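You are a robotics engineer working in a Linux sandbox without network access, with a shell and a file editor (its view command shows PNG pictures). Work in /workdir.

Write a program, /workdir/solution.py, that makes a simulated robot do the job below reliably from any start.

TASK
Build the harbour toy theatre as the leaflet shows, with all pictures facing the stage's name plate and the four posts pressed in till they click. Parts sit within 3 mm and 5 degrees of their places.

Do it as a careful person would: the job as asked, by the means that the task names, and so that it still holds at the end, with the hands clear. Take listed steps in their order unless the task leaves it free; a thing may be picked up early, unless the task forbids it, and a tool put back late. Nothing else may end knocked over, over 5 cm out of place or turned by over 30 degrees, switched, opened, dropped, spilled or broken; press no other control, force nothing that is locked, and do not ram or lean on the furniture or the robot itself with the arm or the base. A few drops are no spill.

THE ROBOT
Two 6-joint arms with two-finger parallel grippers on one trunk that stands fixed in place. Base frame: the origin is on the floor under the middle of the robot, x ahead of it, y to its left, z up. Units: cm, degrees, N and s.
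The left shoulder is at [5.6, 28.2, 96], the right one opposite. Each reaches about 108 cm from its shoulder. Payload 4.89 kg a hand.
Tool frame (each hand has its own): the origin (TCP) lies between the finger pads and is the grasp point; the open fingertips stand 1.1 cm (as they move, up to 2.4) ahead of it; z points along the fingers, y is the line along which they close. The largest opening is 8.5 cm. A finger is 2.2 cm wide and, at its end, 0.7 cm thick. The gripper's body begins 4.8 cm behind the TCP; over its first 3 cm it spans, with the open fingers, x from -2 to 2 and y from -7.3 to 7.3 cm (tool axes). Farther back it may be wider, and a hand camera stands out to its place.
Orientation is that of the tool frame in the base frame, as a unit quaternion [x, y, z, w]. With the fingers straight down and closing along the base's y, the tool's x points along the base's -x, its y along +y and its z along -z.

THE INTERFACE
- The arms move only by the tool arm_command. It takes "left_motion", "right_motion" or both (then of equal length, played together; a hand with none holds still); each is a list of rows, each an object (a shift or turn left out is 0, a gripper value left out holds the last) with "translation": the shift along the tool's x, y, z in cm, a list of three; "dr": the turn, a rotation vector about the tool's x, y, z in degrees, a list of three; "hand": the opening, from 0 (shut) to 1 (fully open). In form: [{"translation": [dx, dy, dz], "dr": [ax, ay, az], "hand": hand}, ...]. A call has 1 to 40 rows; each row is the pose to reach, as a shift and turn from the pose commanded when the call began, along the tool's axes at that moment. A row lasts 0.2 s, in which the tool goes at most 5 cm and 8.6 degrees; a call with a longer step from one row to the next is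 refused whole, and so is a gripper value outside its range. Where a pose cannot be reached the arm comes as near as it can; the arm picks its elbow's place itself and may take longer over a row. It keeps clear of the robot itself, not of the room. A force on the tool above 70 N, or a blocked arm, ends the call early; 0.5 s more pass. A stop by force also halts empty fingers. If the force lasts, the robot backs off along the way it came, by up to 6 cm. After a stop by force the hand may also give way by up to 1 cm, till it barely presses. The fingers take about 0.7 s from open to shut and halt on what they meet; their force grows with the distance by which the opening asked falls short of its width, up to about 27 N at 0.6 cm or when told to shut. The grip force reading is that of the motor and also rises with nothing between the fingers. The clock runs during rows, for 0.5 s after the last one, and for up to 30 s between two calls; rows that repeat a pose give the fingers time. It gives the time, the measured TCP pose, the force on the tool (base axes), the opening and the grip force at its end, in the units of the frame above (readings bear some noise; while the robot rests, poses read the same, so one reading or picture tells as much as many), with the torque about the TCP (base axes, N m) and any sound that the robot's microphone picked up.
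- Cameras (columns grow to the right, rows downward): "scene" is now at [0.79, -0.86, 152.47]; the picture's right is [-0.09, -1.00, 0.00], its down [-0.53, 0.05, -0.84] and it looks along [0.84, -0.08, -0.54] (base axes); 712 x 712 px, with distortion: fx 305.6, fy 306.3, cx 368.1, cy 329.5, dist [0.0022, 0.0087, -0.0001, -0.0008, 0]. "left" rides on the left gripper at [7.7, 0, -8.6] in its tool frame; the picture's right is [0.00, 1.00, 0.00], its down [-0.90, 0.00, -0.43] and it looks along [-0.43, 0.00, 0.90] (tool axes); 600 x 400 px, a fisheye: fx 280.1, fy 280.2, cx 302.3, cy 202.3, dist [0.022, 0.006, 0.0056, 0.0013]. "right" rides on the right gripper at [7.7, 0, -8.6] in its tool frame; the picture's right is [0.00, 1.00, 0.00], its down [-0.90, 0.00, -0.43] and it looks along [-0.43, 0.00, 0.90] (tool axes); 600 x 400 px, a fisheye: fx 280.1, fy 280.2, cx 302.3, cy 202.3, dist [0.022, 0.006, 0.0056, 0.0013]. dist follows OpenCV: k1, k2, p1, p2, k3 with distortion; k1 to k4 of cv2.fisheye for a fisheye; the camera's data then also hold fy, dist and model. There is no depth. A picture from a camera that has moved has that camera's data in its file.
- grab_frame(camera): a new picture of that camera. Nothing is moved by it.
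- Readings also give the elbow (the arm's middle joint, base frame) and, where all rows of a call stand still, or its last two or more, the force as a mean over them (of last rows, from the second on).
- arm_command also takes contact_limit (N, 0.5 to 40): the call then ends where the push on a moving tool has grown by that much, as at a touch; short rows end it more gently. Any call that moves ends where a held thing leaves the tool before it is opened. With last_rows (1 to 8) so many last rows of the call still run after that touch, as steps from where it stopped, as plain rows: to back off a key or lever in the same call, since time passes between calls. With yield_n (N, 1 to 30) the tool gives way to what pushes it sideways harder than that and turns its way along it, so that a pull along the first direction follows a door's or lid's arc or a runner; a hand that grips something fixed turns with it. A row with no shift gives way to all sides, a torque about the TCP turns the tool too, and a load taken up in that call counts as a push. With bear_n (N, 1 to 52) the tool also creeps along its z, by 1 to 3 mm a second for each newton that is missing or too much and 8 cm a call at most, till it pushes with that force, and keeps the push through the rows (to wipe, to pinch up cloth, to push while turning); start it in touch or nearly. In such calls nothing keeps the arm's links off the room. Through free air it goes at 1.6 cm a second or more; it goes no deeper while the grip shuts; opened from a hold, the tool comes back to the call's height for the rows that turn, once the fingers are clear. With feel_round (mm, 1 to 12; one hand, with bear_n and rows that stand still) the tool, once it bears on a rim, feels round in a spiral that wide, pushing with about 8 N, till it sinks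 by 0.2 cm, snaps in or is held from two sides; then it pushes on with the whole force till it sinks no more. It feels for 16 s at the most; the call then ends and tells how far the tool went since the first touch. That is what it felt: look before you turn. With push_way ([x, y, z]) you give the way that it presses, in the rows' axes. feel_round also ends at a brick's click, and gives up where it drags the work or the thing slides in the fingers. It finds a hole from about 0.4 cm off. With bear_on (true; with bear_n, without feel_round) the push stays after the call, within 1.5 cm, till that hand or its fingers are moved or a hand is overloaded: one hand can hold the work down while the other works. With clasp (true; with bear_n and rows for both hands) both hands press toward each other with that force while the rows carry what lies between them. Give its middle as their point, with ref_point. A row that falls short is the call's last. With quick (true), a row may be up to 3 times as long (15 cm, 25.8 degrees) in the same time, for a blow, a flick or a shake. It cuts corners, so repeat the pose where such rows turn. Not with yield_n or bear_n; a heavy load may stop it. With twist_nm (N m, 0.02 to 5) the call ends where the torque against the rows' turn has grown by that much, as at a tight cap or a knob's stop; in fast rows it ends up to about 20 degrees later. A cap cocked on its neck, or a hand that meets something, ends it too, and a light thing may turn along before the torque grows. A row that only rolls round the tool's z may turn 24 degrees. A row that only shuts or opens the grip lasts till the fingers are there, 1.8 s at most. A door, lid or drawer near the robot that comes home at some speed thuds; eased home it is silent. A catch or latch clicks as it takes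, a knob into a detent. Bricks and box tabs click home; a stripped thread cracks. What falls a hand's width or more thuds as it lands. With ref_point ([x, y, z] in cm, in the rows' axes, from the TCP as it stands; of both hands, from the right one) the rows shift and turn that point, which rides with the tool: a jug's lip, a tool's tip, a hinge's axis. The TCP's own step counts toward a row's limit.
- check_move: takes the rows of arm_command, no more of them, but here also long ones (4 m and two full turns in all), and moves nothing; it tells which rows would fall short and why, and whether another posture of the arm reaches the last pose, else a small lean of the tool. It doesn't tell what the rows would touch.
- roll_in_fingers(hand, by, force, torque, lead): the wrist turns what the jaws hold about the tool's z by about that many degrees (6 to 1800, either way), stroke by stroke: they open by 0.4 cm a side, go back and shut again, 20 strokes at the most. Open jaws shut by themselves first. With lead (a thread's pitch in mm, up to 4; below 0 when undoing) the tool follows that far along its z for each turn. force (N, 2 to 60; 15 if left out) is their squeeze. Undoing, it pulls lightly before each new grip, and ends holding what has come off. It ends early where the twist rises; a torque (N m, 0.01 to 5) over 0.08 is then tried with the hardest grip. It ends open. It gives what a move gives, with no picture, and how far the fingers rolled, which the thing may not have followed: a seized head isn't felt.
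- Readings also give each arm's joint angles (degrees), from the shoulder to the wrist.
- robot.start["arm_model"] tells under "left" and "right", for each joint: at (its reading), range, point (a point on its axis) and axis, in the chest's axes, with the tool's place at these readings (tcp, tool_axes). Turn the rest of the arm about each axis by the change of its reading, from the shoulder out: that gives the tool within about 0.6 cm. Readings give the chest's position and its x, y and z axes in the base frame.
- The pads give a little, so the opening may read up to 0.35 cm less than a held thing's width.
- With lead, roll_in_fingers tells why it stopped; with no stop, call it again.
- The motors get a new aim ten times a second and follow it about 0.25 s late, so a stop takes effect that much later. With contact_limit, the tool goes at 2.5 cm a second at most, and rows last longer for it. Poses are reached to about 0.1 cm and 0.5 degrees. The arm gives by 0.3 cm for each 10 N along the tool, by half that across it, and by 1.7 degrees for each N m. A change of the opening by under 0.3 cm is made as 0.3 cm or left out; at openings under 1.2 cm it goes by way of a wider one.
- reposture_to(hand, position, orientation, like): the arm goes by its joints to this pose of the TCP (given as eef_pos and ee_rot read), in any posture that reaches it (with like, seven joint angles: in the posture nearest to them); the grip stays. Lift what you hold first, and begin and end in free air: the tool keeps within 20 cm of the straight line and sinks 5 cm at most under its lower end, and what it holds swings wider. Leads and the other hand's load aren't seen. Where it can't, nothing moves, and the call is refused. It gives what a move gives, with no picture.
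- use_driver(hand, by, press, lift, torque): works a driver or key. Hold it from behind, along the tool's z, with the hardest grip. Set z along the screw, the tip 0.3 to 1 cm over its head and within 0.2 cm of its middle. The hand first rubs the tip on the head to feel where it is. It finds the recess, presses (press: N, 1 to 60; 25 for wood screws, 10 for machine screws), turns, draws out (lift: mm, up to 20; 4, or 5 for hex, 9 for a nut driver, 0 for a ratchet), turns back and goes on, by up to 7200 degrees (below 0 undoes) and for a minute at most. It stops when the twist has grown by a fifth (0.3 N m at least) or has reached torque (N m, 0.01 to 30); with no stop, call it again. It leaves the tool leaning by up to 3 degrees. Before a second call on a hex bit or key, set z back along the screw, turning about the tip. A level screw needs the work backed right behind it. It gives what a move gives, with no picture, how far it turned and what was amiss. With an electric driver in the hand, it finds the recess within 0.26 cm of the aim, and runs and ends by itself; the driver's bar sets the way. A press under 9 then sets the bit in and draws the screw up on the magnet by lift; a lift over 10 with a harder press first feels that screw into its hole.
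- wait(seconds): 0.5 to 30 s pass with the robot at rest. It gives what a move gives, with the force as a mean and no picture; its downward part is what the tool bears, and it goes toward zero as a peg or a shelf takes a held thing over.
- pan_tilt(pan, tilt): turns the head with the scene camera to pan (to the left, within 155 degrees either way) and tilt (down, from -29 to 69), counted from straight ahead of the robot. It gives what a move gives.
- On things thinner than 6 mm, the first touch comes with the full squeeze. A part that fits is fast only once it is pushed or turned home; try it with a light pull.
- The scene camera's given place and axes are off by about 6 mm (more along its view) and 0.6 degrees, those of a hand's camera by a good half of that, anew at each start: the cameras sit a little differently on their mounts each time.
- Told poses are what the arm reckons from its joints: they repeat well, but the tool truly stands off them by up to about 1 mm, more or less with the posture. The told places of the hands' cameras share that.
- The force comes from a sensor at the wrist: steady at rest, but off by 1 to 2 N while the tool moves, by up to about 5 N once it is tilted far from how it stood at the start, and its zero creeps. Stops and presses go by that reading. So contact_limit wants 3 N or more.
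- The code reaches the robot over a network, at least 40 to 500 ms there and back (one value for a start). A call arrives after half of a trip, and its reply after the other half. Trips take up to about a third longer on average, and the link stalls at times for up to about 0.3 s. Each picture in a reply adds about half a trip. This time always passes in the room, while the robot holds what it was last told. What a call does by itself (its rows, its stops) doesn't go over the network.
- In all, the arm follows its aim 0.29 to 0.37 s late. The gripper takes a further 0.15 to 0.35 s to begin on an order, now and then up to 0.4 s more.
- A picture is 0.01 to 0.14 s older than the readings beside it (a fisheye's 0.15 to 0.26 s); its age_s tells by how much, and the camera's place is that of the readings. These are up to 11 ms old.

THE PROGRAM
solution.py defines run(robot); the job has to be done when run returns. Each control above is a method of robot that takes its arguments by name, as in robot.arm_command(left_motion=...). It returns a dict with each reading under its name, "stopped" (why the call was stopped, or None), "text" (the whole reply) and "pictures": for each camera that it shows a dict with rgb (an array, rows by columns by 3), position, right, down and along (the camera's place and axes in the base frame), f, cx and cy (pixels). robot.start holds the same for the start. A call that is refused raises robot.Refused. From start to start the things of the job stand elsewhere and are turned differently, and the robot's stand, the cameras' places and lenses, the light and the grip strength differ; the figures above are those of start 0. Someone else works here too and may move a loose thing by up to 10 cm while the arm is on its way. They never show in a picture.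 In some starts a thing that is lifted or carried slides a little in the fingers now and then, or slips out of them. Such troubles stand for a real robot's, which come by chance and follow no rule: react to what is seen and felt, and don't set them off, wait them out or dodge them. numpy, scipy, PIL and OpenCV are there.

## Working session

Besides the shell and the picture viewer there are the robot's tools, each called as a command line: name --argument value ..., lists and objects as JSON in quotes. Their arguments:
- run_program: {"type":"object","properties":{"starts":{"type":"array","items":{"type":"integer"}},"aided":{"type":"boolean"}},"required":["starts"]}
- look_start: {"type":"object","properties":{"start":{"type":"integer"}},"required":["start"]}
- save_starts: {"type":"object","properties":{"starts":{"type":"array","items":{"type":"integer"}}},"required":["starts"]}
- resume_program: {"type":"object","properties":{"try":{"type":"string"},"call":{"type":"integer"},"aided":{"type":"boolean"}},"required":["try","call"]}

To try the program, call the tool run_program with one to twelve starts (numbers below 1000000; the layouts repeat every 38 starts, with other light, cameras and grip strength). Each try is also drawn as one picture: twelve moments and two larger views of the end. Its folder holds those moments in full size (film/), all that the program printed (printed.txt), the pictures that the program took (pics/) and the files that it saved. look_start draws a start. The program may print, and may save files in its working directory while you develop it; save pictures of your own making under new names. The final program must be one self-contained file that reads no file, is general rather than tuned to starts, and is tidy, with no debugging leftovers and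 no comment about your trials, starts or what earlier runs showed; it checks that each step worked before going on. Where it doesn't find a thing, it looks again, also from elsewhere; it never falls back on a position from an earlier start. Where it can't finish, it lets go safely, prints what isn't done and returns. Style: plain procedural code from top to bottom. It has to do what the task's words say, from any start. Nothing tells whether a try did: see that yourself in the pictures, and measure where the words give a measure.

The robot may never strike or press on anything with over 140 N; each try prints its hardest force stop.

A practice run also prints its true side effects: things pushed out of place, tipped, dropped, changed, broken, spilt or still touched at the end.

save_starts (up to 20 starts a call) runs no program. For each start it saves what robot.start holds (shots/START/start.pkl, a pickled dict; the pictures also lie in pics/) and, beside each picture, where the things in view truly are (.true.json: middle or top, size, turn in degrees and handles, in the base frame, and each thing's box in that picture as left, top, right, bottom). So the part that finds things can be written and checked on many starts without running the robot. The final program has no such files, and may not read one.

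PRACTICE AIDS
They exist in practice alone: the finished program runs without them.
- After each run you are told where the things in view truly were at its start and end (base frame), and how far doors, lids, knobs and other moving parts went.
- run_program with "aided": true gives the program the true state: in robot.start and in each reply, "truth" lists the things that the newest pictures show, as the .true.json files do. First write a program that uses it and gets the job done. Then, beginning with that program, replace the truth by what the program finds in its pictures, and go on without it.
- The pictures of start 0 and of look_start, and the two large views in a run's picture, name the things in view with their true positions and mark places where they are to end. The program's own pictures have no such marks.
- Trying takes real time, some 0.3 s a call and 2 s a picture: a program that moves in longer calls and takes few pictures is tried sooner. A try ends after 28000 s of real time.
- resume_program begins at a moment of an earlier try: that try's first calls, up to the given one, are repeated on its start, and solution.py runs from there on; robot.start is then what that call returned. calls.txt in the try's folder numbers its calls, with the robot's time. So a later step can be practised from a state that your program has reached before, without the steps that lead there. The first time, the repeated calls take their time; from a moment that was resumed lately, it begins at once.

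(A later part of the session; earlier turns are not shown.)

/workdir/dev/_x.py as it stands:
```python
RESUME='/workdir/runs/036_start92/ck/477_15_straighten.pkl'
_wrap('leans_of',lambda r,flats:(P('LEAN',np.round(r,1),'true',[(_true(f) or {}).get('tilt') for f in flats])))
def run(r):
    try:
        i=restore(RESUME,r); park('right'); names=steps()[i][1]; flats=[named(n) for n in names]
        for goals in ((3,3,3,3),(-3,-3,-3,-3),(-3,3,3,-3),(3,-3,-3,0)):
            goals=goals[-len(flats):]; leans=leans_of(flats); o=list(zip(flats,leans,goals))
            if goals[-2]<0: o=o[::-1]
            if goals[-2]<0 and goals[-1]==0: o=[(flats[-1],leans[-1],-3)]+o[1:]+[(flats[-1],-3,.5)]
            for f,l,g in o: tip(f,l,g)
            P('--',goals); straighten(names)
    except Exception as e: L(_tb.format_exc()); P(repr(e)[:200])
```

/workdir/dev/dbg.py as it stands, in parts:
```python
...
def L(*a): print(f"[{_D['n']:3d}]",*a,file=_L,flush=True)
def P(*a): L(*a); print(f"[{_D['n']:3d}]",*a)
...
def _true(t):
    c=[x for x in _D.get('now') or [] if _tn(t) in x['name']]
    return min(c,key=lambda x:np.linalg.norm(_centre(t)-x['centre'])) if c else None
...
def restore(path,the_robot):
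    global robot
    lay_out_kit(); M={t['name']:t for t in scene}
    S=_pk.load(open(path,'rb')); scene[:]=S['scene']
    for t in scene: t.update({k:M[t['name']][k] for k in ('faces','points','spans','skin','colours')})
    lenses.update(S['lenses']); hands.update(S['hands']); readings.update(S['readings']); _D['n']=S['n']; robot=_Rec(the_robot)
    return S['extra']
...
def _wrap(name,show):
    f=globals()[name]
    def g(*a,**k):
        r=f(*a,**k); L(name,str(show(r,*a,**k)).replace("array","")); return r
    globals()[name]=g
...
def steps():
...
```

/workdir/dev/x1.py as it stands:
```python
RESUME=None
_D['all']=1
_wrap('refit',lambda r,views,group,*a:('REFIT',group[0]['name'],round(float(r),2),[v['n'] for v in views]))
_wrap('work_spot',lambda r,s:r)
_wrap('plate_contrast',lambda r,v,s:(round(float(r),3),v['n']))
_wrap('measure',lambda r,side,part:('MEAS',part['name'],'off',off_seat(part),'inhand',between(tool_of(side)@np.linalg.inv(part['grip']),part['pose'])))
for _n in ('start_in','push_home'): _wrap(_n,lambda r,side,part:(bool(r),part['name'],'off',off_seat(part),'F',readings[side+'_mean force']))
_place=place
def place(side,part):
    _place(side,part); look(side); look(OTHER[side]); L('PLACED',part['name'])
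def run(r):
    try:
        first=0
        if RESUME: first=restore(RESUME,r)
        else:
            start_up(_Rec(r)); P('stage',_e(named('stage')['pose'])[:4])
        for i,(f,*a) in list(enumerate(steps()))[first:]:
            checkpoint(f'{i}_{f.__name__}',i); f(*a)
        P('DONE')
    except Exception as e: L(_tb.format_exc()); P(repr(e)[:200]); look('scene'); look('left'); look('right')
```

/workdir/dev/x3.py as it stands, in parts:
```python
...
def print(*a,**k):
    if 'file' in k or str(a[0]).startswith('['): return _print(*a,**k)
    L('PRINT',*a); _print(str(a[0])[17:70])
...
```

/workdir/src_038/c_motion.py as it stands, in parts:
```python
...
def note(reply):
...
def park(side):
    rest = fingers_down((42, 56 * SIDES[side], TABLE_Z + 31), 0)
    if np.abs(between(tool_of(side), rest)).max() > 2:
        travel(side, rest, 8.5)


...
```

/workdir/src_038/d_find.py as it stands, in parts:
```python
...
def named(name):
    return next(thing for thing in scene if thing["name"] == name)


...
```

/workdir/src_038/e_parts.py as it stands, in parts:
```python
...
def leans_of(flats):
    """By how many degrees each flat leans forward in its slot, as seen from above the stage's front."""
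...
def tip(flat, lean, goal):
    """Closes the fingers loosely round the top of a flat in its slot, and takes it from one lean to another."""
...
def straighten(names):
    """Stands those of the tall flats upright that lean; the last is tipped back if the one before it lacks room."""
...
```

```bash
cd /workdir && sed -n 95,150p src/b_vision.py; cat dev/build.sh dev/h.sh dev/res.sh dev/s.sh dev/x6.py dev/x3.py
```

```text
        box = np.array([thing["points"].min(0) - 0.3, thing["points"].max(0) + 0.3])
        bounds = (box - origin)[:, None] / (local + 1e-12)
        index = np.flatnonzero(bounds.min(0).max(1).clip(0) < bounds.max(0).min(1))
        local = local[index].T
        for basis, height, outline, colour in thing["faces"] if len(index) else ():
            start = basis @ origin
            if start[2] <= height:
                continue
            way = basis @ local
            length = (height - start[2]) / np.minimum(way[2], -1e-9)
            u, v = start[:2, None] + length * way[:2]
            (left, low), (right, high) = outline.min(0), outline.max(0)
            near = np.flatnonzero((u > left) & (u < right) & (v > low) & (v < high) & (length < distance[index]))
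            if len(near):
                hit = near[inside(outline, u[near], v[near])]
                distance[index[hit]], colours[index[hit]] = length[hit], colour
    return distance, colours


def edge_normals(view, points, spans):
    pixels = project(view, points)
    along = (project(view, points + 0.02 * spans) - pixels) / 0.02
    return pixels, unit(along[:, ::-1] * (-1, 1)), np.linalg.norm(along, axis=1)


def both_sides(view, pixels, normals, gap):
    distance, colours = cast(view, np.r_[pixels - gap * normals, pixels + gap * normals])
    return distance.reshape(2, -1), colours.reshape(2, -1, 3)


def relit(colours, seen):
    """The model's colours, each made as bright as the picture is where it should show."""
    lit = colours.copy()
    for colour in np.unique(colours[np.isfinite(colours[..., 0])], axis=0):
        same = (colours == colour).all(2)
        lit[same] *= np.median(seen[same].sum(1)) / colour.sum()
    return lit


def visible_edges(view, group):
    """Samples of a group's edges that should show: points and spans in its first thing's axes, colour steps, weights."""
    points = np.concatenate([carried(thing["pose"], thing["points"]) for thing in group])
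    spans = np.concatenate([thing["spans"] @ thing["pose"][:3, :3].T for thing in group])
    pixels, normals, lengths = edge_normals(view, points, spans)
    keep = np.flatnonzero(in_picture(view, pixels) & (lengths > 0.3))
    distance, colours = both_sides(view, pixels[keep], normals[keep], 0.05)
    unhidden = distance.min(0) > np.linalg.norm(points[keep] - camera_of(view)[0][:3, 3], axis=1) - 0.3
    keep = keep[unhidden & (np.abs(colours[1] - colours[0]).sum(1) > 1)]
    colours = both_sides(view, pixels[keep], normals[keep], 1.3)[1]
    if view.get("relit") and len(keep):
        colours = relit(colours, sample(view["image"], pixels[keep] + np.multiply.outer((-2, 2), normals[keep])))
    steps = colours[1] - colours[0]
    strong = np.linalg.norm(steps, axis=1) > 30
    keep, frame = keep[strong], group[0]["pose"]
    return (carried(np.linalg.inv(frame), points[keep]), spans[keep] @ frame[:3, :3], steps[strong],
            np.minimum(lengths[keep] / 4, 1))
#!/bin/bash
cd /workdir
cat src/a_shapes.py src/b_vision.py src/c_motion.py src/d_find.py src/e_parts.py > solution.py
[ -f src/f_run.py ] && cat src/f_run.py >> solution.py
if [ -n "$1" ]; then cat dev/dbg.py "$1" >> solution.py; fi
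mkdir -p /tmp/chk && (cd /tmp/chk && python3 -c "import runpy; runpy.run_path('/workdir/solution.py')") && wc -l solution.py
#!/bin/bash
# usage: h.sh "<DROPS>" "<ONLY>" [ATTEMPTS] [SEED] [try call]
cd /workdir
python3 - "$@" <<'P'
import sys,re,glob
a=sys.argv[1:]; s=open('dev/x3.py').read()
s=re.sub(r'(?m)^DROPS=.*',f'DROPS={a[0]}',s); s=re.sub(r'(?m)^ONLY=.*',f'ONLY={a[1]}',s)
if len(a)>2: s=re.sub(r'(?m)^ATTEMPTS=.*',f'ATTEMPTS={a[2]}',s)
if len(a)>3: s=re.sub(r'(?m)^SEED=.*',f'SEED={a[3]}',s)
if len(a)>5:
    f=sorted(glob.glob(f'/workdir/runs/{a[4]}/ck/{int(a[5]):03d}_*'))[-1]; s=re.sub(r'(?m)^RESUME=None',f'RESUME={f!r}',s); print(f)
open('dev/_x.py','w').write(s)
P
dev/build.sh dev/_x.py
#!/bin/bash
# usage: res.sh <try> <call> [x-file]   builds a debug solution that resumes from that checkpoint
cd /workdir
f=$(ls runs/$1/ck/$(printf %03d $2)_* | tail -1)
sed "s#^RESUME=None#RESUME='/workdir/$f'#" ${3:-dev/x1.py} > dev/_x.py
dev/build.sh dev/_x.py; echo $f
#!/bin/bash
# short summary
cd /workdir; dev/sum.sh $1 ${2:-0} ${3:-99999} 400 | grep -v -E "start_in True|push_home True|BEGIN let_go|SPOT.*True.*ERR,0\.[0-2]|GUESS.*ERR,0\.|CHECKPOINT.*(park|straighten|holder)" | sed -E 's/stopped in row [0-9]+ [a-z]+ hand: the force on the tool changed by as much as w/TOUCH/; s/arm_command //; s/time.*cpu.*//; s/,\[[0-9]+,[0-9]+,[0-9]+(,[0-9]+)?\]//; s/ ,/,/g; s/\[ /[/g; s/; trying the.*//' | cut -c1-${4:-175}
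RESUME=None
_wrap('leans_of',lambda r,flats:(P('LEAN',np.round(r,1),'true',[(_true(f) or {}).get('tilt') for f in flats])))
def run(r):
    try:
        i=restore(RESUME,r); park('right'); names=steps()[i][1]; flats=[named(n) for n in names]
        for goals in ((3,3,3,3),(-3,-3,-3,-3),(-3,3,3,-3),(3,-3,-3,0)):
            goals=goals[-len(flats):]; leans=leans_of(flats); o=list(zip(flats,leans,goals))
            if goals[-2]<0: o=o[::-1]
            if goals[-2]<0 and goals[-1]==0: o=[(flats[-1],leans[-1],-3)]+o[1:]+[(flats[-1],-3,.5)]
            for f,l,g in o: tip(f,l,g)
            P('--',goals); straighten(names)
    except Exception as e: L(_tb.format_exc()); P(repr(e)[:200])
RESUME=None
# drop harness: lets chosen parts fall at a random moment of the carry
DROPS={'low wave':1,'post 1':1,'post 3':1,'rail 1':1,'sunburst beam':1,'plain beam':1}
STOP_AFTER=None
ONLY=None
_D['all']=1
ATTEMPTS=2
import warnings; warnings.simplefilter('ignore')
_wrap('refit',lambda r,views,group,*a:('REFIT',group[0]['name'],round(float(r),2),[v['n'] for v in views]))
_wrap('measure',lambda r,side,part:('MEAS',part['name'],'off',off_seat(part),'inhand',between(tool_of(side)@np.linalg.inv(part['grip']),part['pose'])))
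for _n in ('start_in','push_home'): _wrap(_n,lambda r,side,part:(bool(r),part['name'],'off',off_seat(part),'F',readings[side+'_mean force']))
def _tr(part):
    t=_true(part); return t and (t['centre'],t['yaw'],t['tilt'],'ERR',round(float(np.linalg.norm(_centre(part)-t['centre'])),2))
_wrap('likely_poses',lambda r,pair,part,*a:('GUESS',part['name'],[v['n'] for v in part['before']+[c['view'] for c in pair]],overlap(pair,part,r)[:4],_centre({**part,'pose':r[0]}),_e(r[0])[3:],_tr({**part,'pose':r[0]})))
_wrap('best_fit',lambda r,part,pair,guesses:('FOUND',part['name'],[v['n'] for v in part['views']],round(float(r[0]),2),round(float(r[1]),2),_centre({**part,'pose':r[2]}),_e(r[2])[3:],_tr({**part,'pose':r[2]})))
_wrap('choose_grasp',lambda r,part,rnd:('GRASP',part['name'],r and (r[0],_e(r[1]),r[2:],'tool',_e(part['pose']@r[1]))))
_wrap('spot_part',lambda r,view,part:('SPOT',part['name'],bool(r),_centre(part),_e(part['pose'])[3:],_tr(part)))
_wrap('leans_of',lambda r,flats:('LEAN',np.round(r,1),'true',[(_true(f) or {}).get('tilt') for f in flats]))
for _n in ('hand_over','put_down','nudge','let_go','take_at_edge'):
    def _mk(n):
        f=globals()[n]
        def g(*a): L('BEGIN',n); r=f(*a); L('END',n); return r
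        globals()[n]=g
    _mk(_n)
_print=print
def print(*a,**k):
    if 'file' in k or str(a[0]).startswith('['): return _print(*a,**k)
    L('PRINT',*a); _print(str(a[0])[17:70])
_H={'left':None,'done':{}}
_command=command
def command(side,poses,opening=None,**o):
    held=load_of(hands[side])
    if held and _H['left'] is not None and opening is None and not o:
        pts=np.array([tool_of(side)[:3,3]]+[p[:3,3] for p in poses]); d=np.cumsum(np.linalg.norm(np.diff(pts,axis=0),axis=1))
        if d[-1]>_H['left']:
            k=int(np.searchsorted(d,_H['left'])); _H['left']=None; part=held[0]; _H['done'][part['name']]=_H['done'].get(part['name'],0)+1
            ps=(list(poses)+[poses[-1]]*3)[:k+4]; st=[between(tool_of(side),p) for p in ps]
            rows=[{'translation':s[:3].tolist(),'dr':s[3:].tolist()} for s in st]; rows[max(k-1,0)]['hand']=min((part['width']+.8)/8.5,1)
            note(robot.arm_command(**{side+'_motion':rows})); L('DROPPED',part['name'],tool_of(side)[:3,3])
            _command(side,[tool_of(side)]*4,0); readings['stopped']='the held thing left the tool'
            return readings
        _H['left']-=d[-1]
    return _command(side,poses,opening,**o)
_lift=lift
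def lift(side,part,source):
    n=DROPS.get(part['name'],DROPS.get(part['name'].split()[0],DROPS.get('*',0)))
    if _H['done'].get(part['name'],0)<n:
        d=np.linalg.norm((named('stage')['pose']-part['pose'])[:2,3])
        _H['left']=_R.uniform(4,14+d*.6); L('ARMED',part['name'],round(_H['left'],1))
    return _lift(side,part,source)
LOST=None
def lost(name,n0,now):
    # resume in the middle of an install: the saved views stand in for the first look
    global look_over,fetch
    lo,fe=look_over,fetch; _D['n']=now
    def first_look(part):
        global look_over
        look_over=lo; vs=[]
        for n in (n0,n0+1):
            D=_pk.load(open(RESUME.split('/ck/')[0]+f'/v/{n:03d}.pkl','rb')); g=[]
            for s in SIDES:
                t=pose(*D['readings'][s+'_eef_pos']); t[:3,:3]=Rotation.from_quat(D['readings'][s+'_ee_rot']).as_matrix()
                g.append({**shape(gripper_faces(8.5),10),'pose':t})
            vs.append({**make_view(D['name'],D['picture'],g),'n':n})
        return vs
    def first_fetch(part,random):
        global fetch
        fetch=fe; part['on']=None; raise Trouble('lost')
    look_over,fetch=first_look,first_fetch
def run(r):
    global _R
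    try:
        first=0
        if RESUME: first=restore(RESUME,r)
        if RESUME and LOST:
            note(r.start); lost(*LOST)
        elif RESUME: pass
        else: start_up(_Rec(r))
        _R=np.random.default_rng(int(abs(named('tray')['pose'][1,3])*1e4)+SEED)
        for i,(f,*a) in list(enumerate(steps()))[first:]:
            if ONLY and i not in ONLY: continue
            checkpoint(f'{i}_{f.__name__}',i); _H['left']=None
            try: f(*a)
            except Trouble as e:
                P('GAVE UP',e); let_go(); break
        P('DONE')
    except Exception as e: L(_tb.format_exc()); P(repr(e)[:200])
SEED=0
```

```bash
cd /workdir && cat dev/dbg.py | head -120; head -c 5000 runs/038_start92/log.txt
```

```text
# ======================= development wrapper =======================
import pickle as _pk, time as _tm, os as _os, traceback as _tb
np.set_printoptions(suppress=True,precision=2,linewidth=220)
_D={'n':0,'truth':{}}
_os.makedirs('v',exist_ok=True); _os.makedirs('ck',exist_ok=True)
_L=open('log.txt','w')
def L(*a): print(f"[{_D['n']:3d}]",*a,file=_L,flush=True)
def P(*a): L(*a); print(f"[{_D['n']:3d}]",*a)
def _e(M): return np.r_[M[:3,3],Rotation.from_matrix(M[:3,:3]).as_euler('ZYX',degrees=True)]
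def _truth(ts):
    if isinstance(ts,dict): ts=ts.get('things',[])
    if not ts: return
    _D['now']=ts
    ts=_D['now']=[t for t in ts if 'tilt' in t]
    for t in ts:
        old=_D['truth'].setdefault(t['name'],[]); c=np.array(t['centre'])
        d=min([np.linalg.norm(c-np.array(o['centre']))+abs(t['tilt']-o['tilt'])/10 for o in old] or [0])
        inhand=min(np.linalg.norm(c-tool_of(s)[:3,3]) if readings.get(s+'_width',9)<2.2 else 99 for s in SIDES)<11
        if d>1.0 and not inhand and not any(x['on'] is hands[s] and _tn(x) in t['name'] and np.linalg.norm(c-_centre(x))<3 for x in scene for s in SIDES): L('TRUTHMOVE',t['name'],t['centre'],t['yaw'],t['tilt'],'by',round(d,1))
        old.append(t); del old[:-(4 if 'post' in t['name'] else 2 if 'rail' in t['name'] else 1)]
_TN={'post':'post','rail':'rail','plai':'plain','sunb':'sunburst','low ':'low wave','high':'high wave','sail':'sailing','harb':'harbour','ligh':'lighthouse','nigh':'night','stag':'stage','hold':'holder','tray':'tray'}
def _tn(t): return _TN[t['name'][:4]]
def _centre(t): return carried(t['pose'],(t['points'].min(0)+t['points'].max(0))/2)
def _true(t):
    c=[x for x in _D.get('now') or [] if _tn(t) in x['name']]
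    return min(c,key=lambda x:np.linalg.norm(_centre(t)-x['centre'])) if c else None
def _held(out):
    o=''
    for s in SIDES:
        for t in scene:
            if t['on'] is hands[s] and s+'_eef_pos' in out and _true(t):
                T=pose(*out[s+'_eef_pos']); T[:3,:3]=Rotation.from_quat(out[s+'_ee_rot']).as_matrix()
                M=T@np.linalg.solve(tool_of(s),t['pose']); c=carried(M,(t['points'].min(0)+t['points'].max(0))/2)
                o+=f" HELD {((np.array(_true(t)['centre'])-c)@M[:3,:3]).round(1)} tilt {_true(t)['tilt']}"
    return o
class _Rec:
    def __init__(s,r): s.r=r; s.start=r.start; s.Refused=r.Refused
    def __getattr__(s,k):
        def f(**kw):
            _D['n']+=1; out=getattr(s.r,k)(**kw)
            _truth(out.get('truth') or [])
            if k!='grab_frame':
                h='right' if 'right_motion' in kw else 'left'
                extra=[l for l in out['text'].split('\n') if not l.startswith(('left_','right_','time:','chest','head pan','left joints allow','right joints allow','stopped in'))]
                o={a:b for a,b in kw.items() if 'motion' not in a}
                if k!='arm_command' or o or extra or out['stopped'] or _D.get('all'):
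                    L(k,h[0],o,out.get(h+'_eef_pos'),'F',out.get(h+'_mean force',out.get(h+'_wrist_force')),'w',out.get(h+'_width'),(out['stopped'] or '')[:75],' | '.join(extra)[:400],_held(out),'t',out.get('time'))
            return out
        return f
def _state():
    return {'scene':scene,'lenses':lenses,'hands':hands,'readings':{k:v for k,v in readings.items() if k not in('pictures',)},'n':_D['n']}
def checkpoint(tag,extra=None):
    [t.pop('before',0) for t in scene]; [t.update(views=[]) for t in scene if 'views' in t]; _pk.dump({**_state(),'extra':extra},open(f"ck/{_D['n']:03d}_{tag.replace(' ','_')}.pkl",'wb')); L('CHECKPOINT',tag,'time',readings.get('time'),'cpu',round(_tm.process_time()))
def restore(path,the_robot):
    global robot
    lay_out_kit(); M={t['name']:t for t in scene}
    S=_pk.load(open(path,'rb')); scene[:]=S['scene']
    for t in scene: t.update({k:M[t['name']][k] for k in ('faces','points','spans','skin','colours')})
    lenses.update(S['lenses']); hands.update(S['hands']); readings.update(S['readings']); _D['n']=S['n']; robot=_Rec(the_robot)
    return S['extra']
_look=look
def look(name):
    v=_look(name); v['n']=_D['n']
    light=lambda t:{k:(x if k!='on' else (x or {}).get('name','lefthand' if x is hands['left'] else 'righthand' if x else None)) for k,x in t.items() if k not in('faces','points','spans','skin','views','base','before','colours')}
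    _pk.dump({'name':name,'picture':v['picture'],'readings':_state()['readings'],'truth':_D.get('now'),'lenses':lenses,'scene':[light(t) for t in scene]},open(f"v/{_D['n']:03d}.pkl",'wb'))
    return v
def _wrap(name,show):
    f=globals()[name]
    def g(*a,**k):
        r=f(*a,**k); L(name,str(show(r,*a,**k)).replace("array","")); return r
    globals()[name]=g
_search=search
def search(views,group,span,step):
    r=_search(views,group,span,step)
    if np.any(span): L('search',group[0]['name'],round(float(r),2),_e(group[0]['pose']))
    return r
_wrap('align',lambda r,views,groups,*a,**k:([v['n'] for v in views],[(g[0]['name'],_e(g[0]['pose'])) for g in groups],r))

def start_up(r): connect(r); lay_out_kit(); prepare()
def steps():
    stage, tray = named("stage"), named("tray")
    def pull(): named('holder')['home']=named('holder')['pose'][:2,3]; pull_holder()
    def back(): return_holder(named('holder')['home'])
    pull.__name__='pull_holder'; back.__name__='return_holder'
    out = [(install, name, [pose(0, (slot - 2.5) * SLOT_PITCH, -SLOT_DEPTH)]) for slot, name in enumerate(FLATS)]
    out.insert(4, (pull,))
    out += [(back,), (park, "left")]
    holes = sorted(itertools.product((-HOLE_X, HOLE_X), (-HOLE_Y, HOLE_Y)),
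                   key=lambda hole: -np.linalg.norm(carried(stage["pose"], (*hole, 0)) - tray["pose"][:3, 3]))
    out += [(install, f"post {n + 1}", [pose(x, y, -PEG_LENGTH, yaw + 180 * (x > 0)) for yaw in (0, 180)])
            for n, (x, y) in enumerate(holes)]
    out += [(install, f"rail {n + 1}", [pose(x, 0, POST_BODY, yaw) for yaw in (90, -90)]) for n, x in enumerate((-HOLE_X, HOLE_X))]
    out += [(straighten,["sailing boat", "harbour houses", "lighthouse hill", "night sky"]),(install, "sunburst beam", [pose(0, -HOLE_Y, POST_BODY + BAR_HEIGHT)]),
            (straighten,["lighthouse hill", "night sky"]),(install, "plain beam", [pose(0, HOLE_Y, POST_BODY + BAR_HEIGHT, yaw) for yaw in (0, 180)])]
    return out + [(let_go,)]
[478] TRUTHMOVE blue side rail [74.3, 2.0, 91.5] -61.0 0 by 21.0
[478] TRUTHMOVE red theatre post [71.5, 7.0, 84.1] 29.0 0 by 21.0
[478] TRUTHMOVE red theatre post [58.6, -13.3, 84.1] 29.0 0 by 11.6
[478] TRUTHMOVE red theatre post [77.1, -3.2, 84.1] 29.0 0 by 11.6
[481] align ([481], [('stage', ([65.1 , -3.17, 76.07, 28.69,  0.12, -0.14]))], ([0.66]))
[481] align ([481], [('stage', ([65.11, -3.17, 76.07, 28.69,  0.12, -0.14]))], ([0.65]))
[481] search stage 0.79 [65.17 -3.09 76.   28.65  0.    0.  ]
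[481] align ([481], [('stage', ([65.1 , -3.17, 76.07, 28.7 ,  0.12, -0.15]))], ([0.66]))
[481] align ([481], [('sailing boat', ([66.57, -5.96, 74.87, 28.69,  0.11, -0.32]))], ([0.74]))
[481] align ([481], [('sailing boat', ([66.57, -5.96, 74.87, 28.69,  0.11, -0.32]))], ([0.74]))
[481] search sailing boat 0.71 [66.62 -5.93 74.87 28.69  0.12 -0.41]
[481] align ([481], [('sailing boat', ([66.57, -5.96, 74.87, 28.69,  0.11, -0.33]))], ([0.75]))
[481] align ([481], [('harbour houses', ([64.61, -2.24, 74.86, 28.69,  0.12, -0.3 ]))], ([0.68]))
[481] align ([481], [('harbour houses', ([64.6 , -2.25, 74.86, 28.69,  0.12, -0.15]))], ([0.54]))
[481] search harbour houses 0.74 [64.6  -2.25 74.86 28.69  0.12 -0.5 ]
[481] align ([481], [('harbour houses', ([64.61, -2.25, 74.86, 28.69,  0.12, -0.31]))], ([0.68]))
[481] align ([481], [('lighthouse hill', ([63.57, -0.42, 74.86, 28.69,  0.11, -0.24]))], ([0.67]))
[481] align ([481], [('lighthouse hill', ([63.57, -0.42, 74.86, 28.7 ,  0.11, -0.24]))], ([0.67]))
[481] search lighthouse hill 0.74 [63.59 -0.41 74.86 28.69  0.12 -0.14]
[481] align ([481], [('lighthouse hill', ([63.57, -0.42, 74.86, 28.7 ,  0.11, -0.24]))], ([0.67]))
[481] align ([481], [('night sky', ([62.59,  1.45, 74.85, 28.69,  0.13, -3.37]))], ([0.41]))
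[481] align ([481], [('night sky', ([62.59,  1.45, 74.85, 28.69,  0.13, -3.39]))], ([0.91]))
[481] search night sky 0.75 [62.58  1.44 74.85 28.69  0.12 -3.1 ]
[481] align ([481], [('night sky', ([62.59,  1.44, 74.85, 28.69,  0.13, -3.41]))], ([0.91]))
[481] LEAN [-0.2 -0.2 -0.1 -3. ] true [0, 0, 0, 3]
[481] leans_of None
[484] arm_command l {'contact_limit': 5} [64.3, -7.12, 88.0] F [0.8, 0.64, 0.06] w 1.41    t 1204.2
[491] arm_command l {'contact_limit': 5} [66.38, -1.27, 86.33] F [1.1, -1.11, 2.94] w 1.41    t 1217.7
[498] arm_command l {'contact_limit': 5} [58.6, -3.06, 90.4] F [0.57, 0.64, 0.11] w 1.36    t 1231.1
[505] arm_command l {'contact_limit': 5} [62.22, 2.22, 91.73] F [0.38, 0.59, 0.01] w 1.36    t 1244.2
[508] -- (3, 3, 3, 3)
[511] align ([511], [('stage', ([65.12, -3.16, 76.1 , 28.71,  0.11, -0.15]))], ([0.62]))
[511] align ([511], [('stage', ([65.12, -3.16, 76.1 , 28.72,  0.12, -0.16]))], ([0.63]))
[511] search stage 0.8 [65.1  -3.17 76.   28.69  0.    0.  ]
[511] align ([511], [('stage', ([65.12, -3.16, 76.1 , 28.72,  0.12, -0.16]))], ([0.63]))
[511] align ([511], [('sailing boat', ([66.59, -5.96, 74.91, 28.71,  0.1 , -0.46]))], ([0.77]))
[511] align ([511], [('sailing boat', ([66.59, -5.96, 74.91, 28.71,  0.1 , -0.46]))], ([0.77]))
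[511] search sailing boat 0.72 [66.63 -5.93 74.91 28.71  0.11 -0.69]
[511] align ([511], [('sailing boat', ([66.6 , -5.96, 74.91, 28.71,  0.1 , -0.48]))], ([0.77]))
[511] align ([511], [('harbour houses', ([64.61, -2.24, 74.9 , 28.71,  0.11, -0.28]))], ([0.76]))
[511] align ([511], [('harbour houses', ([64.61, -2.24, 74.9 , 28.71,  0.11, -0.27]))], ([0.75]))
[511] search harbour houses 0.74 [64.62 -2.25 74.9  28.71  0.11 -0.63]
[511] align ([511], [('harbour houses', ([64.61, -2.24, 74.9 , 28.71,  0.11, -0.3 ]))], ([0.75]))
[511] align ([511], [('lighthouse hill', ([63.6 , -0.41, 74.89, 28.71,  0.11,  2.23]))], ([0.58]))
[511] align ([511], [('lighthouse hill', ([63.6 , -0.41, 74.89, 28.71,  0.11,  2.23]))], ([0.6]))
[511] search lighthouse hill 0.73 [63.61 -0.4  74.9  28.71  0.11  2.36]
[511] align ([511], [('lighthouse hill', ([63.6 , -0.41, 74.9 , 28.71,  0.11,  2.28]))], ([0.59]))
[511] align ([511], [('night sky', ([62.61,  1.44, 74.89, 28.71,  0.11,  1.63]))], ([0.12]))
[511] align ([511], [('night sky', ([62.61,  1.45, 74.88, 28.71,  0.12,  3.05]))], ([0.88]))
[511] search night sky 0.86 [62.6   1.44 74.89 28.71  0.11  3.03]
[511] align ([511], [('night sky', ([62.61,  1.45, 74.89, 28.71,  0.12,  3.07]))], ([0.88]))
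[511] LEAN [-0.3 -0.1  2.4  3. ] true [0, 0, 2, 3]
[511] leans_of None
[514] arm_command l {'contact_limit': 5} [58.88, -3.6, 92.21] F [-0.1, 0.1, 1.2] w 1.41 stopped in row 2 (left hand): the force on the tool changed by as much as w   t 1262.5
[519] arm_command l {'contact_limit': 5} [63.05, 0.76, 91.74] F [0.86, 0.68, 0.28] w 1.41    t 1271.7
[525] align ([525], [('stage', ([65.14, -3.18, 76.09, 28.65,  0.11, -0.11]))], ([0.66]))
[525] align ([525], [('stage', ([65.14, -3.18, 76.09, 28.65,  0.12, -0.1 ]))], ([0.66]))
[525] search stage 0.79 [65.12 -3.16 76.   28.71  0.    0.  ]
[525] align ([525], [('stage', ([65.14, -3.18, 76.09, 28.65,  0.12, -0.1 ]))], ([0.66]))
[525] align ([525], [('sailing
```

```bash
cd /workdir && ls runs/036_start92/ck runs/038_start92; grep -n -i "stage" runs/038_start92/log.txt | cut -c1-200 | head -40
```

```text
runs/036_start92/ck:
079_0_install.pkl
111_1_install.pkl
145_2_install.pkl
179_3_install.pkl
213_4_pull_holder.pkl
224_5_install.pkl
257_6_install.pkl
291_7_return_holder.pkl
302_8_park.pkl
303_9_install.pkl
330_10_install.pkl
363_11_install.pkl
389_12_install.pkl
420_13_install.pkl
448_14_install.pkl
477_15_straighten.pkl
488_16_install.pkl
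515_17_straighten.pkl
532_18_install.pkl
580_19_g.pkl

runs/038_start92:
calls.txt
ck
film
film.png
log.txt
pics
printed.txt
solution.py
v
5:[481] align ([481], [('stage', ([65.1 , -3.17, 76.07, 28.69,  0.12, -0.14]))], ([0.66]))
6:[481] align ([481], [('stage', ([65.11, -3.17, 76.07, 28.69,  0.12, -0.14]))], ([0.65]))
7:[481] search stage 0.79 [65.17 -3.09 76.   28.65  0.    0.  ]
8:[481] align ([481], [('stage', ([65.1 , -3.17, 76.07, 28.7 ,  0.12, -0.15]))], ([0.66]))
32:[511] align ([511], [('stage', ([65.12, -3.16, 76.1 , 28.71,  0.11, -0.15]))], ([0.62]))
33:[511] align ([511], [('stage', ([65.12, -3.16, 76.1 , 28.72,  0.12, -0.16]))], ([0.63]))
34:[511] search stage 0.8 [65.1  -3.17 76.   28.69  0.    0.  ]
35:[511] align ([511], [('stage', ([65.12, -3.16, 76.1 , 28.72,  0.12, -0.16]))], ([0.63]))
56:[525] align ([525], [('stage', ([65.14, -3.18, 76.09, 28.65,  0.11, -0.11]))], ([0.66]))
57:[525] align ([525], [('stage', ([65.14, -3.18, 76.09, 28.65,  0.12, -0.1 ]))], ([0.66]))
58:[525] search stage 0.79 [65.12 -3.16 76.   28.71  0.    0.  ]
59:[525] align ([525], [('stage', ([65.14, -3.18, 76.09, 28.65,  0.12, -0.1 ]))], ([0.66]))
79:[534] align ([534], [('stage', ([65.1 , -3.18, 76.06, 28.76,  0.15, -0.16]))], ([0.64]))
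80:[534] align ([534], [('stage', ([65.1 , -3.18, 76.06, 28.75,  0.15, -0.16]))], ([0.63]))
81:[534] search stage 0.81 [65.14 -3.18 76.   28.65  0.    0.  ]
82:[534] align ([534], [('stage', ([65.1 , -3.18, 76.06, 28.75,  0.15, -0.16]))], ([0.63]))
101:[537] align ([537], [('stage', ([65.11, -3.16, 76.1 , 28.74,  0.13, -0.13]))], ([0.67]))
102:[537] align ([537], [('stage', ([65.11, -3.16, 76.1 , 28.75,  0.13, -0.13]))], ([0.67]))
103:[537] search stage 0.81 [65.03 -3.05 76.   28.15  0.    0.  ]
104:[537] align ([537], [('stage', ([65.11, -3.16, 76.1 , 28.73,  0.13, -0.12]))], ([0.67]))
128:[567] align ([567], [('stage', ([65.08, -2.98, 76.07, 29.18,  0.17, -0.15]))], ([0.65]))
129:[567] align ([567], [('stage', ([65.08, -2.97, 76.06, 29.17,  0.15, -0.16]))], ([0.66]))
130:[567] search stage 0.78 [65.1  -2.83 76.   29.35  0.    0.  ]
131:[567] align ([567], [('stage', ([65.08, -2.97, 76.06, 29.17,  0.15, -0.14]))], ([0.65]))
152:[583] align ([583], [('stage', ([65.08, -2.98, 76.09, 29.19,  0.19, -0.1 ]))], ([0.67]))
153:[583] align ([583], [('stage', ([65.08, -2.98, 76.09, 29.18,  0.19, -0.11]))], ([0.67]))
154:[583] search stage 0.79 [65.08 -2.98 76.   29.18  0.    0.  ]
155:[583] align ([583], [('stage', ([65.08, -2.98, 76.09, 29.18,  0.19, -0.11]))], ([0.67]))
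174:[586] align ([586], [('stage', ([65.1 , -2.98, 76.07, 29.19,  0.17, -0.16]))], ([0.64]))
175:[586] align ([586], [('stage', ([65.1 , -2.98, 76.07, 29.19,  0.17, -0.16]))], ([0.65]))
176:[586] search stage 0.8 [65.08 -2.98 76.   29.19  0.    0.  ]
177:[586] align ([586], [('stage', ([65.1 , -2.98, 76.07, 29.19,  0.17, -0.16]))], ([0.65]))
201:[613] align ([613], [('stage', ([65.09, -2.97, 76.1 , 29.11,  0.12, -0.15]))], ([0.65]))
202:[613] align ([613], [('stage', ([65.09, -2.97, 76.1 , 29.11,  0.12, -0.15]))], ([0.65]))
203:[613] search stage 0.8 [65.16 -2.78 76.   29.19  0.    0.  ]
204:[613] align ([613], [('stage', ([65.09, -2.97, 76.1 , 29.11,  0.12, -0.15]))], ([0.65]))
225:[629] align ([629], [('stage', ([65.1 , -2.98, 76.1 , 29.3 ,  0.2 , -0.14]))], ([0.65]))
226:[629] align ([629], [('stage', ([65.1 , -2.98, 76.1 , 29.29,  0.19, -0.14]))], ([0.65]))
227:[629] search stage 0.8 [65.09 -2.97 76.   29.11  0.    0.  ]
228:[629] align ([629], [('stage', ([65.1 , -2.98, 76.1 , 29.29,  0.19, -0.14]))], ([0.65]))
```

```bash
cd /workdir && cat > dev/x7.py <<'E'
RESUME=None
_wrap('leans_of',lambda r,flats:(P('LEAN',np.round(r,1),'true',[(_true(f) or {}).get('tilt') for f in flats])))
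def run(r):
    try:
        i=restore(RESUME,r); park('right'); names=steps()[i][1]; flats=[named(n) for n in names]
        for goals in ((2.5,2.5),(-2.5,-2.5),(2.5,-2.5),(-2.5,0)):
            leans=leans_of(flats); o=list(zip(flats,leans,goals))
            if goals[-2]<0: o=o[::-1]
            if goals[-2]<0 and goals[-1]==0: o=[(flats[-1],leans[-1],-2.5)]+o[1:]+[(flats[-1],-2.5,.5)]
            for f,l,g in o: tip(f,l,g)
            P('--',goals); straighten(names)
        for f,*a in steps()[i+1:]: f(*a)
    except Exception as e: L(_tb.format_exc()); P(repr(e)[:200])
E
dev/res.sh 036_start92 515 dev/x7.py
```

```text
1936 solution.py
runs/036_start92/ck/515_17_straighten.pkl
```

resume_program --try "036_start92" --call 515 --aided true

```text
start 92: the program ran to its end; ended at 1290 s after 1 calls; force stops 0; side effects: none; picture: runs/039_start92/film.png
truly, at the start (base frame, cm): toy theatre stage middle [79.6, -2.2, 75.0], turned 30.0 degrees; low wave flat middle [80.7, 25.3, 76.8], turned -97.0 degrees; sailing boat flat middle [87.6, 24.4, 80.5], turned -97.0 degrees; high wave flat middle [77.2, 25.7, 78.0], turned -97.0 degrees; harbour houses flat middle [84.1, 24.8, 79.9], turned -97.0 degrees; lighthouse hill flat middle [91.1, 23.9, 81.7], turned -97.0 degrees; night sky flat middle [94.6, 23.5, 82.4], turned -97.0 degrees; blue side rail middle [81.9, -30.4, 74.8], turned -94.0 degrees; blue side rail middle [86.7, -34.6, 74.8], turned -92.0 degrees; plain back beam middle [91.7, -32.9, 74.8], turned -93.0 degrees; sunburst front beam middle [96.7, -33.2, 76.6], turned -93.0 degrees; red theatre post middle [76.8, -23.1, 83.7], turned -93.0 degrees; red theatre post middle [76.5, -29.1, 83.7], turned -93.0 degrees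; red theatre post middle [76.2, -35.1, 83.7], turned -93.0 degrees; red theatre post middle [75.9, -41.1, 83.7], turned -93.0 degrees; theatre frame tray middle [86.4, -32.6, 74.8], turned -93.0 degrees
truly, at the end (base frame, cm): toy theatre stage middle [65.1, -3.1, 75.0], turned 29.0 degrees; low wave flat middle [67.6, -7.7, 77.0], turned 29.0 degrees; sailing boat flat middle [66.6, -5.9, 80.7], turned 29.0 degrees; high wave flat middle [65.6, -4.0, 78.2], turned 29.0 degrees; harbour houses flat middle [64.6, -2.3, 80.1], turned 29.0 degrees; lighthouse hill flat middle [63.6, -0.4, 81.9], turned 29.0 degrees; night sky flat middle [62.4, 1.9, 82.6], turned 29.0 degrees; blue side rail middle [55.9, -8.1, 91.5], turned -61.0 degrees; blue side rail middle [74.3, 2.0, 91.5], turned -61.0 degrees; plain back beam middle [91.8, -32.9, 74.8], turned -93.0 degrees; sunburst front beam middle [96.4, -33.1, 76.6], turned -93.0 degrees; red theatre post middle [53.1, -3.1, 84.1], turned 20.0 degrees; red theatre post middle [71.5, 7.0, 84.1], turned 29.0 degrees; red theatre post middle [58.6, -13.3, 84.1], turned 29.0 degrees; red theatre post middle [77.1, -3.2, 84.1], turned 29.0 degrees; scenery holder middle [85.7, 24.6, 74.9], turned -97.0 degrees
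[516] Trouble('the right arm fell short of [ 42. -56. 105.]: None')
```

```bash
cd /workdir && tail -5 runs/039_start92/calls.txt | cut -c1-200; sed -n '474,520p' runs/036_start92/calls.txt | cut -c1-140; cat runs/039_start92/log.txt | cut -c1-250 | tail -12
```

```text
512 1277.4 s grab_frame
513 1277.6 s grab_frame
514 1282.1 s arm_command
515 1284.2 s arm_command
516 1289.6 s arm_command
474 1174.3 s grab_frame
475 1174.5 s grab_frame
476 1179.1 s arm_command
477 1180.9 s arm_command
478 1182.5 s arm_command
479 1188.4 s arm_command
480 1195.6 s arm_command
481 1195.7 s grab_frame
482 1198.8 s arm_command
483 1198.9 s grab_frame
484 1203.8 s arm_command
485 1203.9 s grab_frame
486 1208.9 s arm_command
487 1209.0 s grab_frame
488 1216.0 s arm_command
489 1220.6 s arm_command
490 1220.7 s grab_frame
491 1220.9 s grab_frame
492 1229.2 s arm_command
493 1229.4 s grab_frame
494 1238.3 s arm_command
495 1238.5 s grab_frame
496 1241.7 s arm_command
497 1244.4 s arm_command
498 1247.0 s arm_command
499 1248.8 s arm_command
500 1251.7 s arm_command
501 1257.9 s arm_command
502 1262.9 s arm_command
503 1263.0 s grab_frame
504 1263.2 s grab_frame
505 1268.3 s arm_command
506 1268.4 s grab_frame
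507 1268.6 s grab_frame
508 1272.7 s arm_command
509 1275.3 s arm_command
510 1277.0 s arm_command
511 1278.6 s arm_command
512 1278.7 s grab_frame
513 1278.9 s grab_frame
514 1283.4 s arm_command
515 1285.6 s arm_command
516 1290.8 s arm_command
517 1296.1 s arm_command
518 1296.2 s grab_frame
519 1301.1 s arm_command
520 1301.2 s grab_frame
                         ~~~~^^^^^^^^^
  File "solution.py", line 805, in park
    travel(side, rest, 8.5)
    ~~~~~~^^^^^^^^^^^^^^^^^
  File "solution.py", line 793, in travel
    move(side, at_height(target, max(z, target[2, 3])), opening)
    ~~~~^^^^^^^^^^^^^^^^^^^^^^^^^^^^^^^^^^^^^^^^^^^^^^^^^^^^^^^^
  File "solution.py", line 779, in move
    raise Trouble(f"the {side} arm fell short of {target[:3, 3].round()}: {readings['stopped']}")
<run_path>.Trouble: the right arm fell short of [ 42. -56. 105.]: None

[516] Trouble('the right arm fell short of [ 42. -56. 105.]: None')
```

View /workdir/runs/039_start92/film.png

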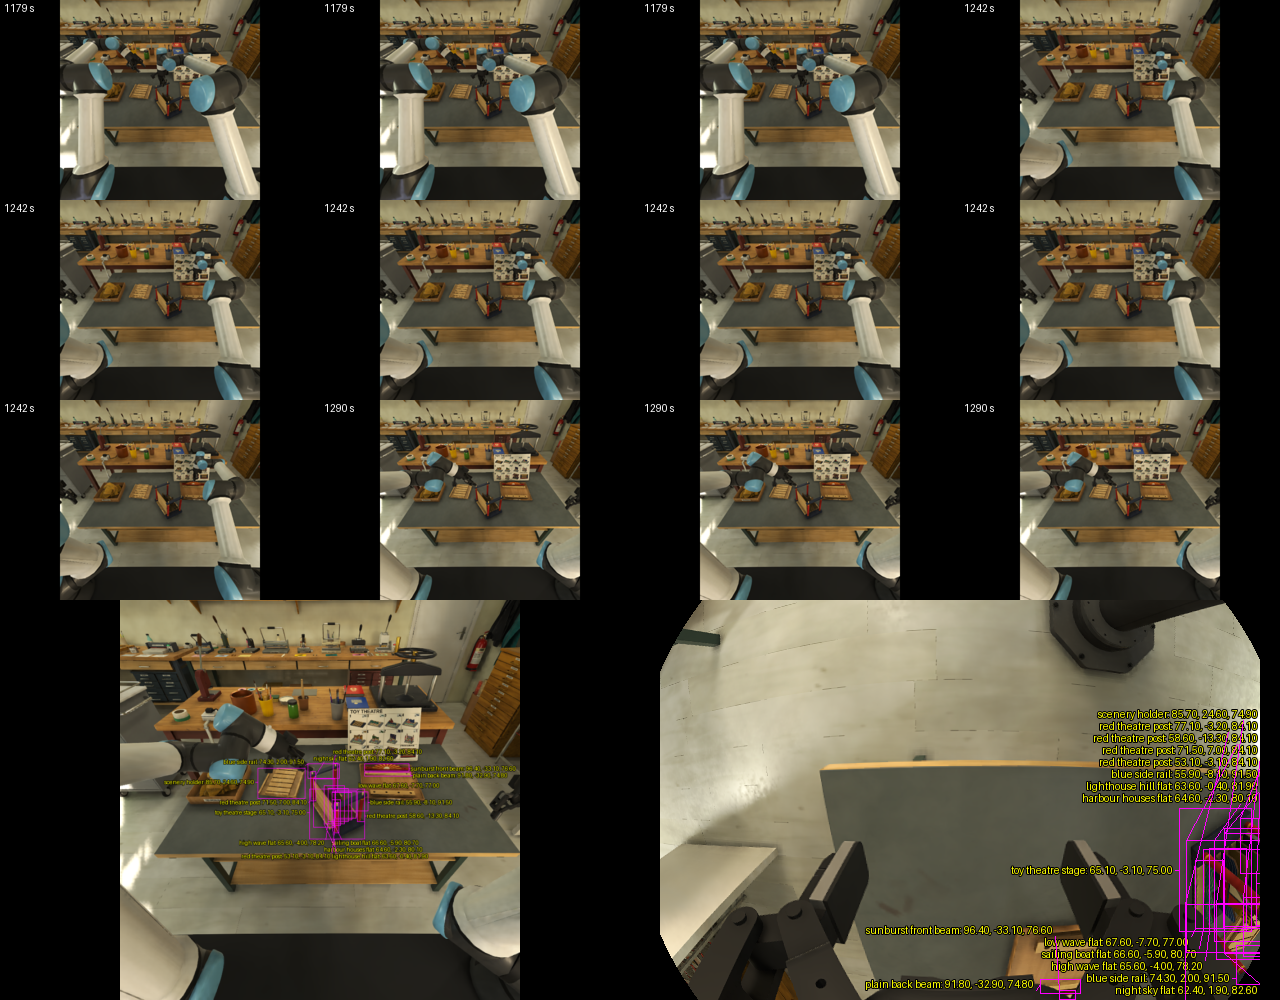

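```bash
cd /workdir && cat > dev/x7.py <<'E'
RESUME=None
_wrap('leans_of',lambda r,flats:(P('LEAN',np.round(r,1),'true',[(_true(f) or {}).get('tilt') for f in flats])))
def run(r):
    try:
        i=restore(RESUME,r); note(r.start)
        for f,*a in steps()[i:i+2]: f(*a)
        i+=2
        park('right'); names=steps()[i][1]; flats=[named(n) for n in names]
        for goals in ((2.5,2.5),(-2.5,-2.5),(2.5,-2.5),(-2.5,0)):
            leans=leans_of(flats); o=list(zip(flats,leans,goals))
            if goals[-2]<0: o=o[::-1]
            if goals[-2]<0 and goals[-1]==0: o=[(flats[-1],leans[-1],-2.5)]+o[1:]+[(flats[-1],-2.5,.5)]
            for f,l,g in o: tip(f,l,g)
            P('--',goals); straighten(names)
        for f,*a in steps()[i+1:]: f(*a)
    except Exception as e: L(_tb.format_exc()); P(repr(e)[:200])
E
dev/res.sh 036_start92 477 dev/x7.py
```

```text
1939 solution.py
runs/036_start92/ck/477_15_straighten.pkl
```

resume_program --try "036_start92" --call 477 --aided true

```text
start 92: the program ran to its end; ended at 1697 s after 206 calls; force stops 0; side effects: none; picture: runs/040_start92/film.png
truly, at the start (base frame, cm): toy theatre stage middle [79.6, -2.2, 75.0], turned 30.0 degrees; low wave flat middle [80.7, 25.3, 76.8], turned -97.0 degrees; sailing boat flat middle [87.6, 24.4, 80.5], turned -97.0 degrees; high wave flat middle [77.2, 25.7, 78.0], turned -97.0 degrees; harbour houses flat middle [84.1, 24.8, 79.9], turned -97.0 degrees; lighthouse hill flat middle [91.1, 23.9, 81.7], turned -97.0 degrees; night sky flat middle [94.6, 23.5, 82.4], turned -97.0 degrees; blue side rail middle [81.9, -30.4, 74.8], turned -94.0 degrees; blue side rail middle [86.7, -34.6, 74.8], turned -92.0 degrees; plain back beam middle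 [91.7, -32.9, 74.8], turned -93.0 degrees; sunburst front beam middle [96.7, -33.2, 76.6], turned -93.0 degrees; red theatre post middle [76.8, -23.1, 83.7], turned -93.0 degrees; red theatre post middle [76.5, -29.1, 83.7], turned -93.0 degrees; red theatre post middle [76.2, -35.1, 83.7], turned -93.0 degrees; red theatre post middle [75.9, -41.1, 83.7], turned -93.0 degrees; theatre frame tray middle [86.4, -32.6, 74.8], turned -93.0 degrees
truly, at the end (base frame, cm): toy theatre stage middle [65.1, -3.2, 75.0], turned 29.0 degrees; low wave flat middle [67.6, -7.7, 77.0], turned 29.0 degrees; sailing boat flat middle [66.7, -5.9, 80.7], turned 29.0 degrees; high wave flat middle [65.6, -4.0, 78.2], turned 29.0 degrees; harbour houses flat middle [64.6, -2.3, 80.1], turned 29.0 degrees; lighthouse hill flat middle [63.6, -0.4, 81.9], turned 29.0 degrees; night sky flat middle [62.6, 1.5, 82.6], turned 29.0 degrees; blue side rail middle [55.9, -8.1, 91.5], turned -61.0 degrees; blue side rail middle [74.4, 1.9, 91.5], turned -62.0 degrees; plain back beam middle [62.4, 2.0, 92.4], turned 29.0 degrees; sunburst front beam middle [67.8, -8.3, 94.2], turned 29.0 degrees; red theatre post middle [53.1, -3.1, 84.1], turned 20.0 degrees; red theatre post middle [71.6, 7.0, 84.1], turned 29.0 degrees; red theatre post middle [58.6, -13.3, 84.1], turned 29.0 degrees; red theatre post middle [77.1, -3.2, 84.1], turned 29.0 degrees
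[481] LEAN [-0.2 -0.2 -0.  -3. ] true [0, 0, 0, 3]
[490] LEAN [-0.3 -0.1  0.2  0.1] true [0, 0, 0, 0]
[521] LEAN [0.2 0. ] true [0, 0]
[532] -- (2.5, 2.5)
[535] LEAN [ 3. -3.] true [3, 3]
[551] LEAN [-0.   0.1] true [0, 0]
[554] LEAN [-0.   0.1] true [0, 0]
[567] -- (-2.5, -2.5)
[570] LEAN [ 0.1 -3. ] true [0, 3]
[579] LEAN [ 0. -0.] true [0, 0]
[582] LEAN [ 0. -0.] true [0, 0]
[595] -- (2.5, -2.5)
[598] LEAN [-0.1 -3. ] true [0, 3]
[607] LEAN [-0.1  3. ] true [0, 3]
[616] LEAN [-0.  3.] true [0, 3]
[625] LEAN [-0.  -0.2] true [0, 0]
[628] LEAN [-0.  -0.1] true [0, 0]
[648] -- (-2.5, 0)
[651] LEAN [0.1 0. ] true [0, 0]
```

```bash
cd /workdir && dev/build.sh && awk 'length>120{print FILENAME": "FNR": "length}' src/*.py; python3 - <<'E'
import ast,re
s=open('/workdir/solution.py').read()
t=ast.parse(s)
names=[]
for n in t.body:
    if isinstance(n,(ast.FunctionDef,ast.ClassDef)): names.append(n.name)
    elif isinstance(n,ast.Assign):
        for x in ast.walk(n.targets[0]):
            if isinstance(x,ast.Name): names.append(x.id)
for n in names:
    if len(re.findall(r'\b'+n+r'\b',s))<2: print('unused',n)
# unused locals/args
for f in ast.walk(t):
    if isinstance(f,ast.FunctionDef):
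        st={x.id for x in ast.walk(f) if isinstance(x,ast.Name) and isinstance(x.ctx,ast.Store)}|{a.arg for a in f.args.args}
        ld={x.id for x in ast.walk(f) if isinstance(x,ast.Name) and isinstance(x.ctx,ast.Load)}
        u=st-ld-{'_'}
        if u: print(f.name,'unused',u)
        sh=st&set(names)
        if sh: print(f.name,'shadows',sh)
E
ls runs/040_start92; ls dev; cat runs/040_start92/printed.txt | head -5
```

```text
1826 solution.py
src/a_shapes.py: 147: 121
src/b_vision.py: 56: 124
src/b_vision.py: 135: 121
src/b_vision.py: 181: 121
src/b_vision.py: 205: 122
src/b_vision.py: 304: 121
src/b_vision.py: 321: 127
src/b_vision.py: 324: 132
src/b_vision.py: 392: 122
src/c_motion.py: 104: 126
src/d_find.py: 11: 122
src/d_find.py: 13: 129
src/d_find.py: 16: 127
src/d_find.py: 74: 126
src/d_find.py: 174: 122
src/d_find.py: 211: 122
src/d_find.py: 262: 125
src/d_find.py: 291: 122
src/d_find.py: 341: 124
src/e_parts.py: 22: 121
src/e_parts.py: 57: 126
src/e_parts.py: 130: 129
src/e_parts.py: 297: 123
src/e_parts.py: 351: 121
src/e_parts.py: 378: 122
src/e_parts.py: 443: 122
src/e_parts.py: 463: 121
gripper_faces shadows {'tip'}
in_picture shadows {'inside'}
change_at shadows {'place'}
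overlap shadows {'place'}
likely_poses shadows {'place'}
connect shadows {'robot'}
aimed shadows {'sight'}
lay_out_kit shadows {'place'}
find_again shadows {'place'}
room shadows {'tip'}
table_room shadows {'tip'}
run shadows {'robot'}
calls.txt
ck
film
film.png
log.txt
pics
printed.txt
solution.py
v
_x.py
a.png
b.png
build.sh
cal1.pkl
cal16.pkl
cam.py
core.py
dbg.py
ed.py
fit0.py
h.sh
h8.py
kin.py
lean.py
lens16.pkl
lib0.py
m0.png
m1.png
m2.py
m3.py
m_stage.py
o.png
o_harbour.pkl
o_high.pkl
o_lighthouse.pkl
o_low.pkl
o_night.pkl
o_sailing.pkl
off.py
rep.py
res.sh
s.sh
sheet.py
sum.sh
t1.py
t10.py
t11.py
t12.py
t13.py
t14.py
t15.py
t16.py
t17.py
t18.py
t19.py
t2.py
t20.py
t21.py
t22.py
t23.py
t24.py
t25.py
t26.py
t3.py
t4.py
t5.py
t6.py
t7.py
t8.py
t9.py
tex.pkl
x1.py
x2.py
x3.py
x4.py
x5.py
x6.py
x7.py
[481] LEAN [-0.2 -0.2 -0.  -3. ] true [0, 0, 0, 3]
[490] LEAN [-0.3 -0.1  0.2  0.1] true [0, 0, 0, 0]
[521] LEAN [0.2 0. ] true [0, 0]
[532] -- (2.5, 2.5)
[535] LEAN [ 3. -3.] true [3, 3]
```

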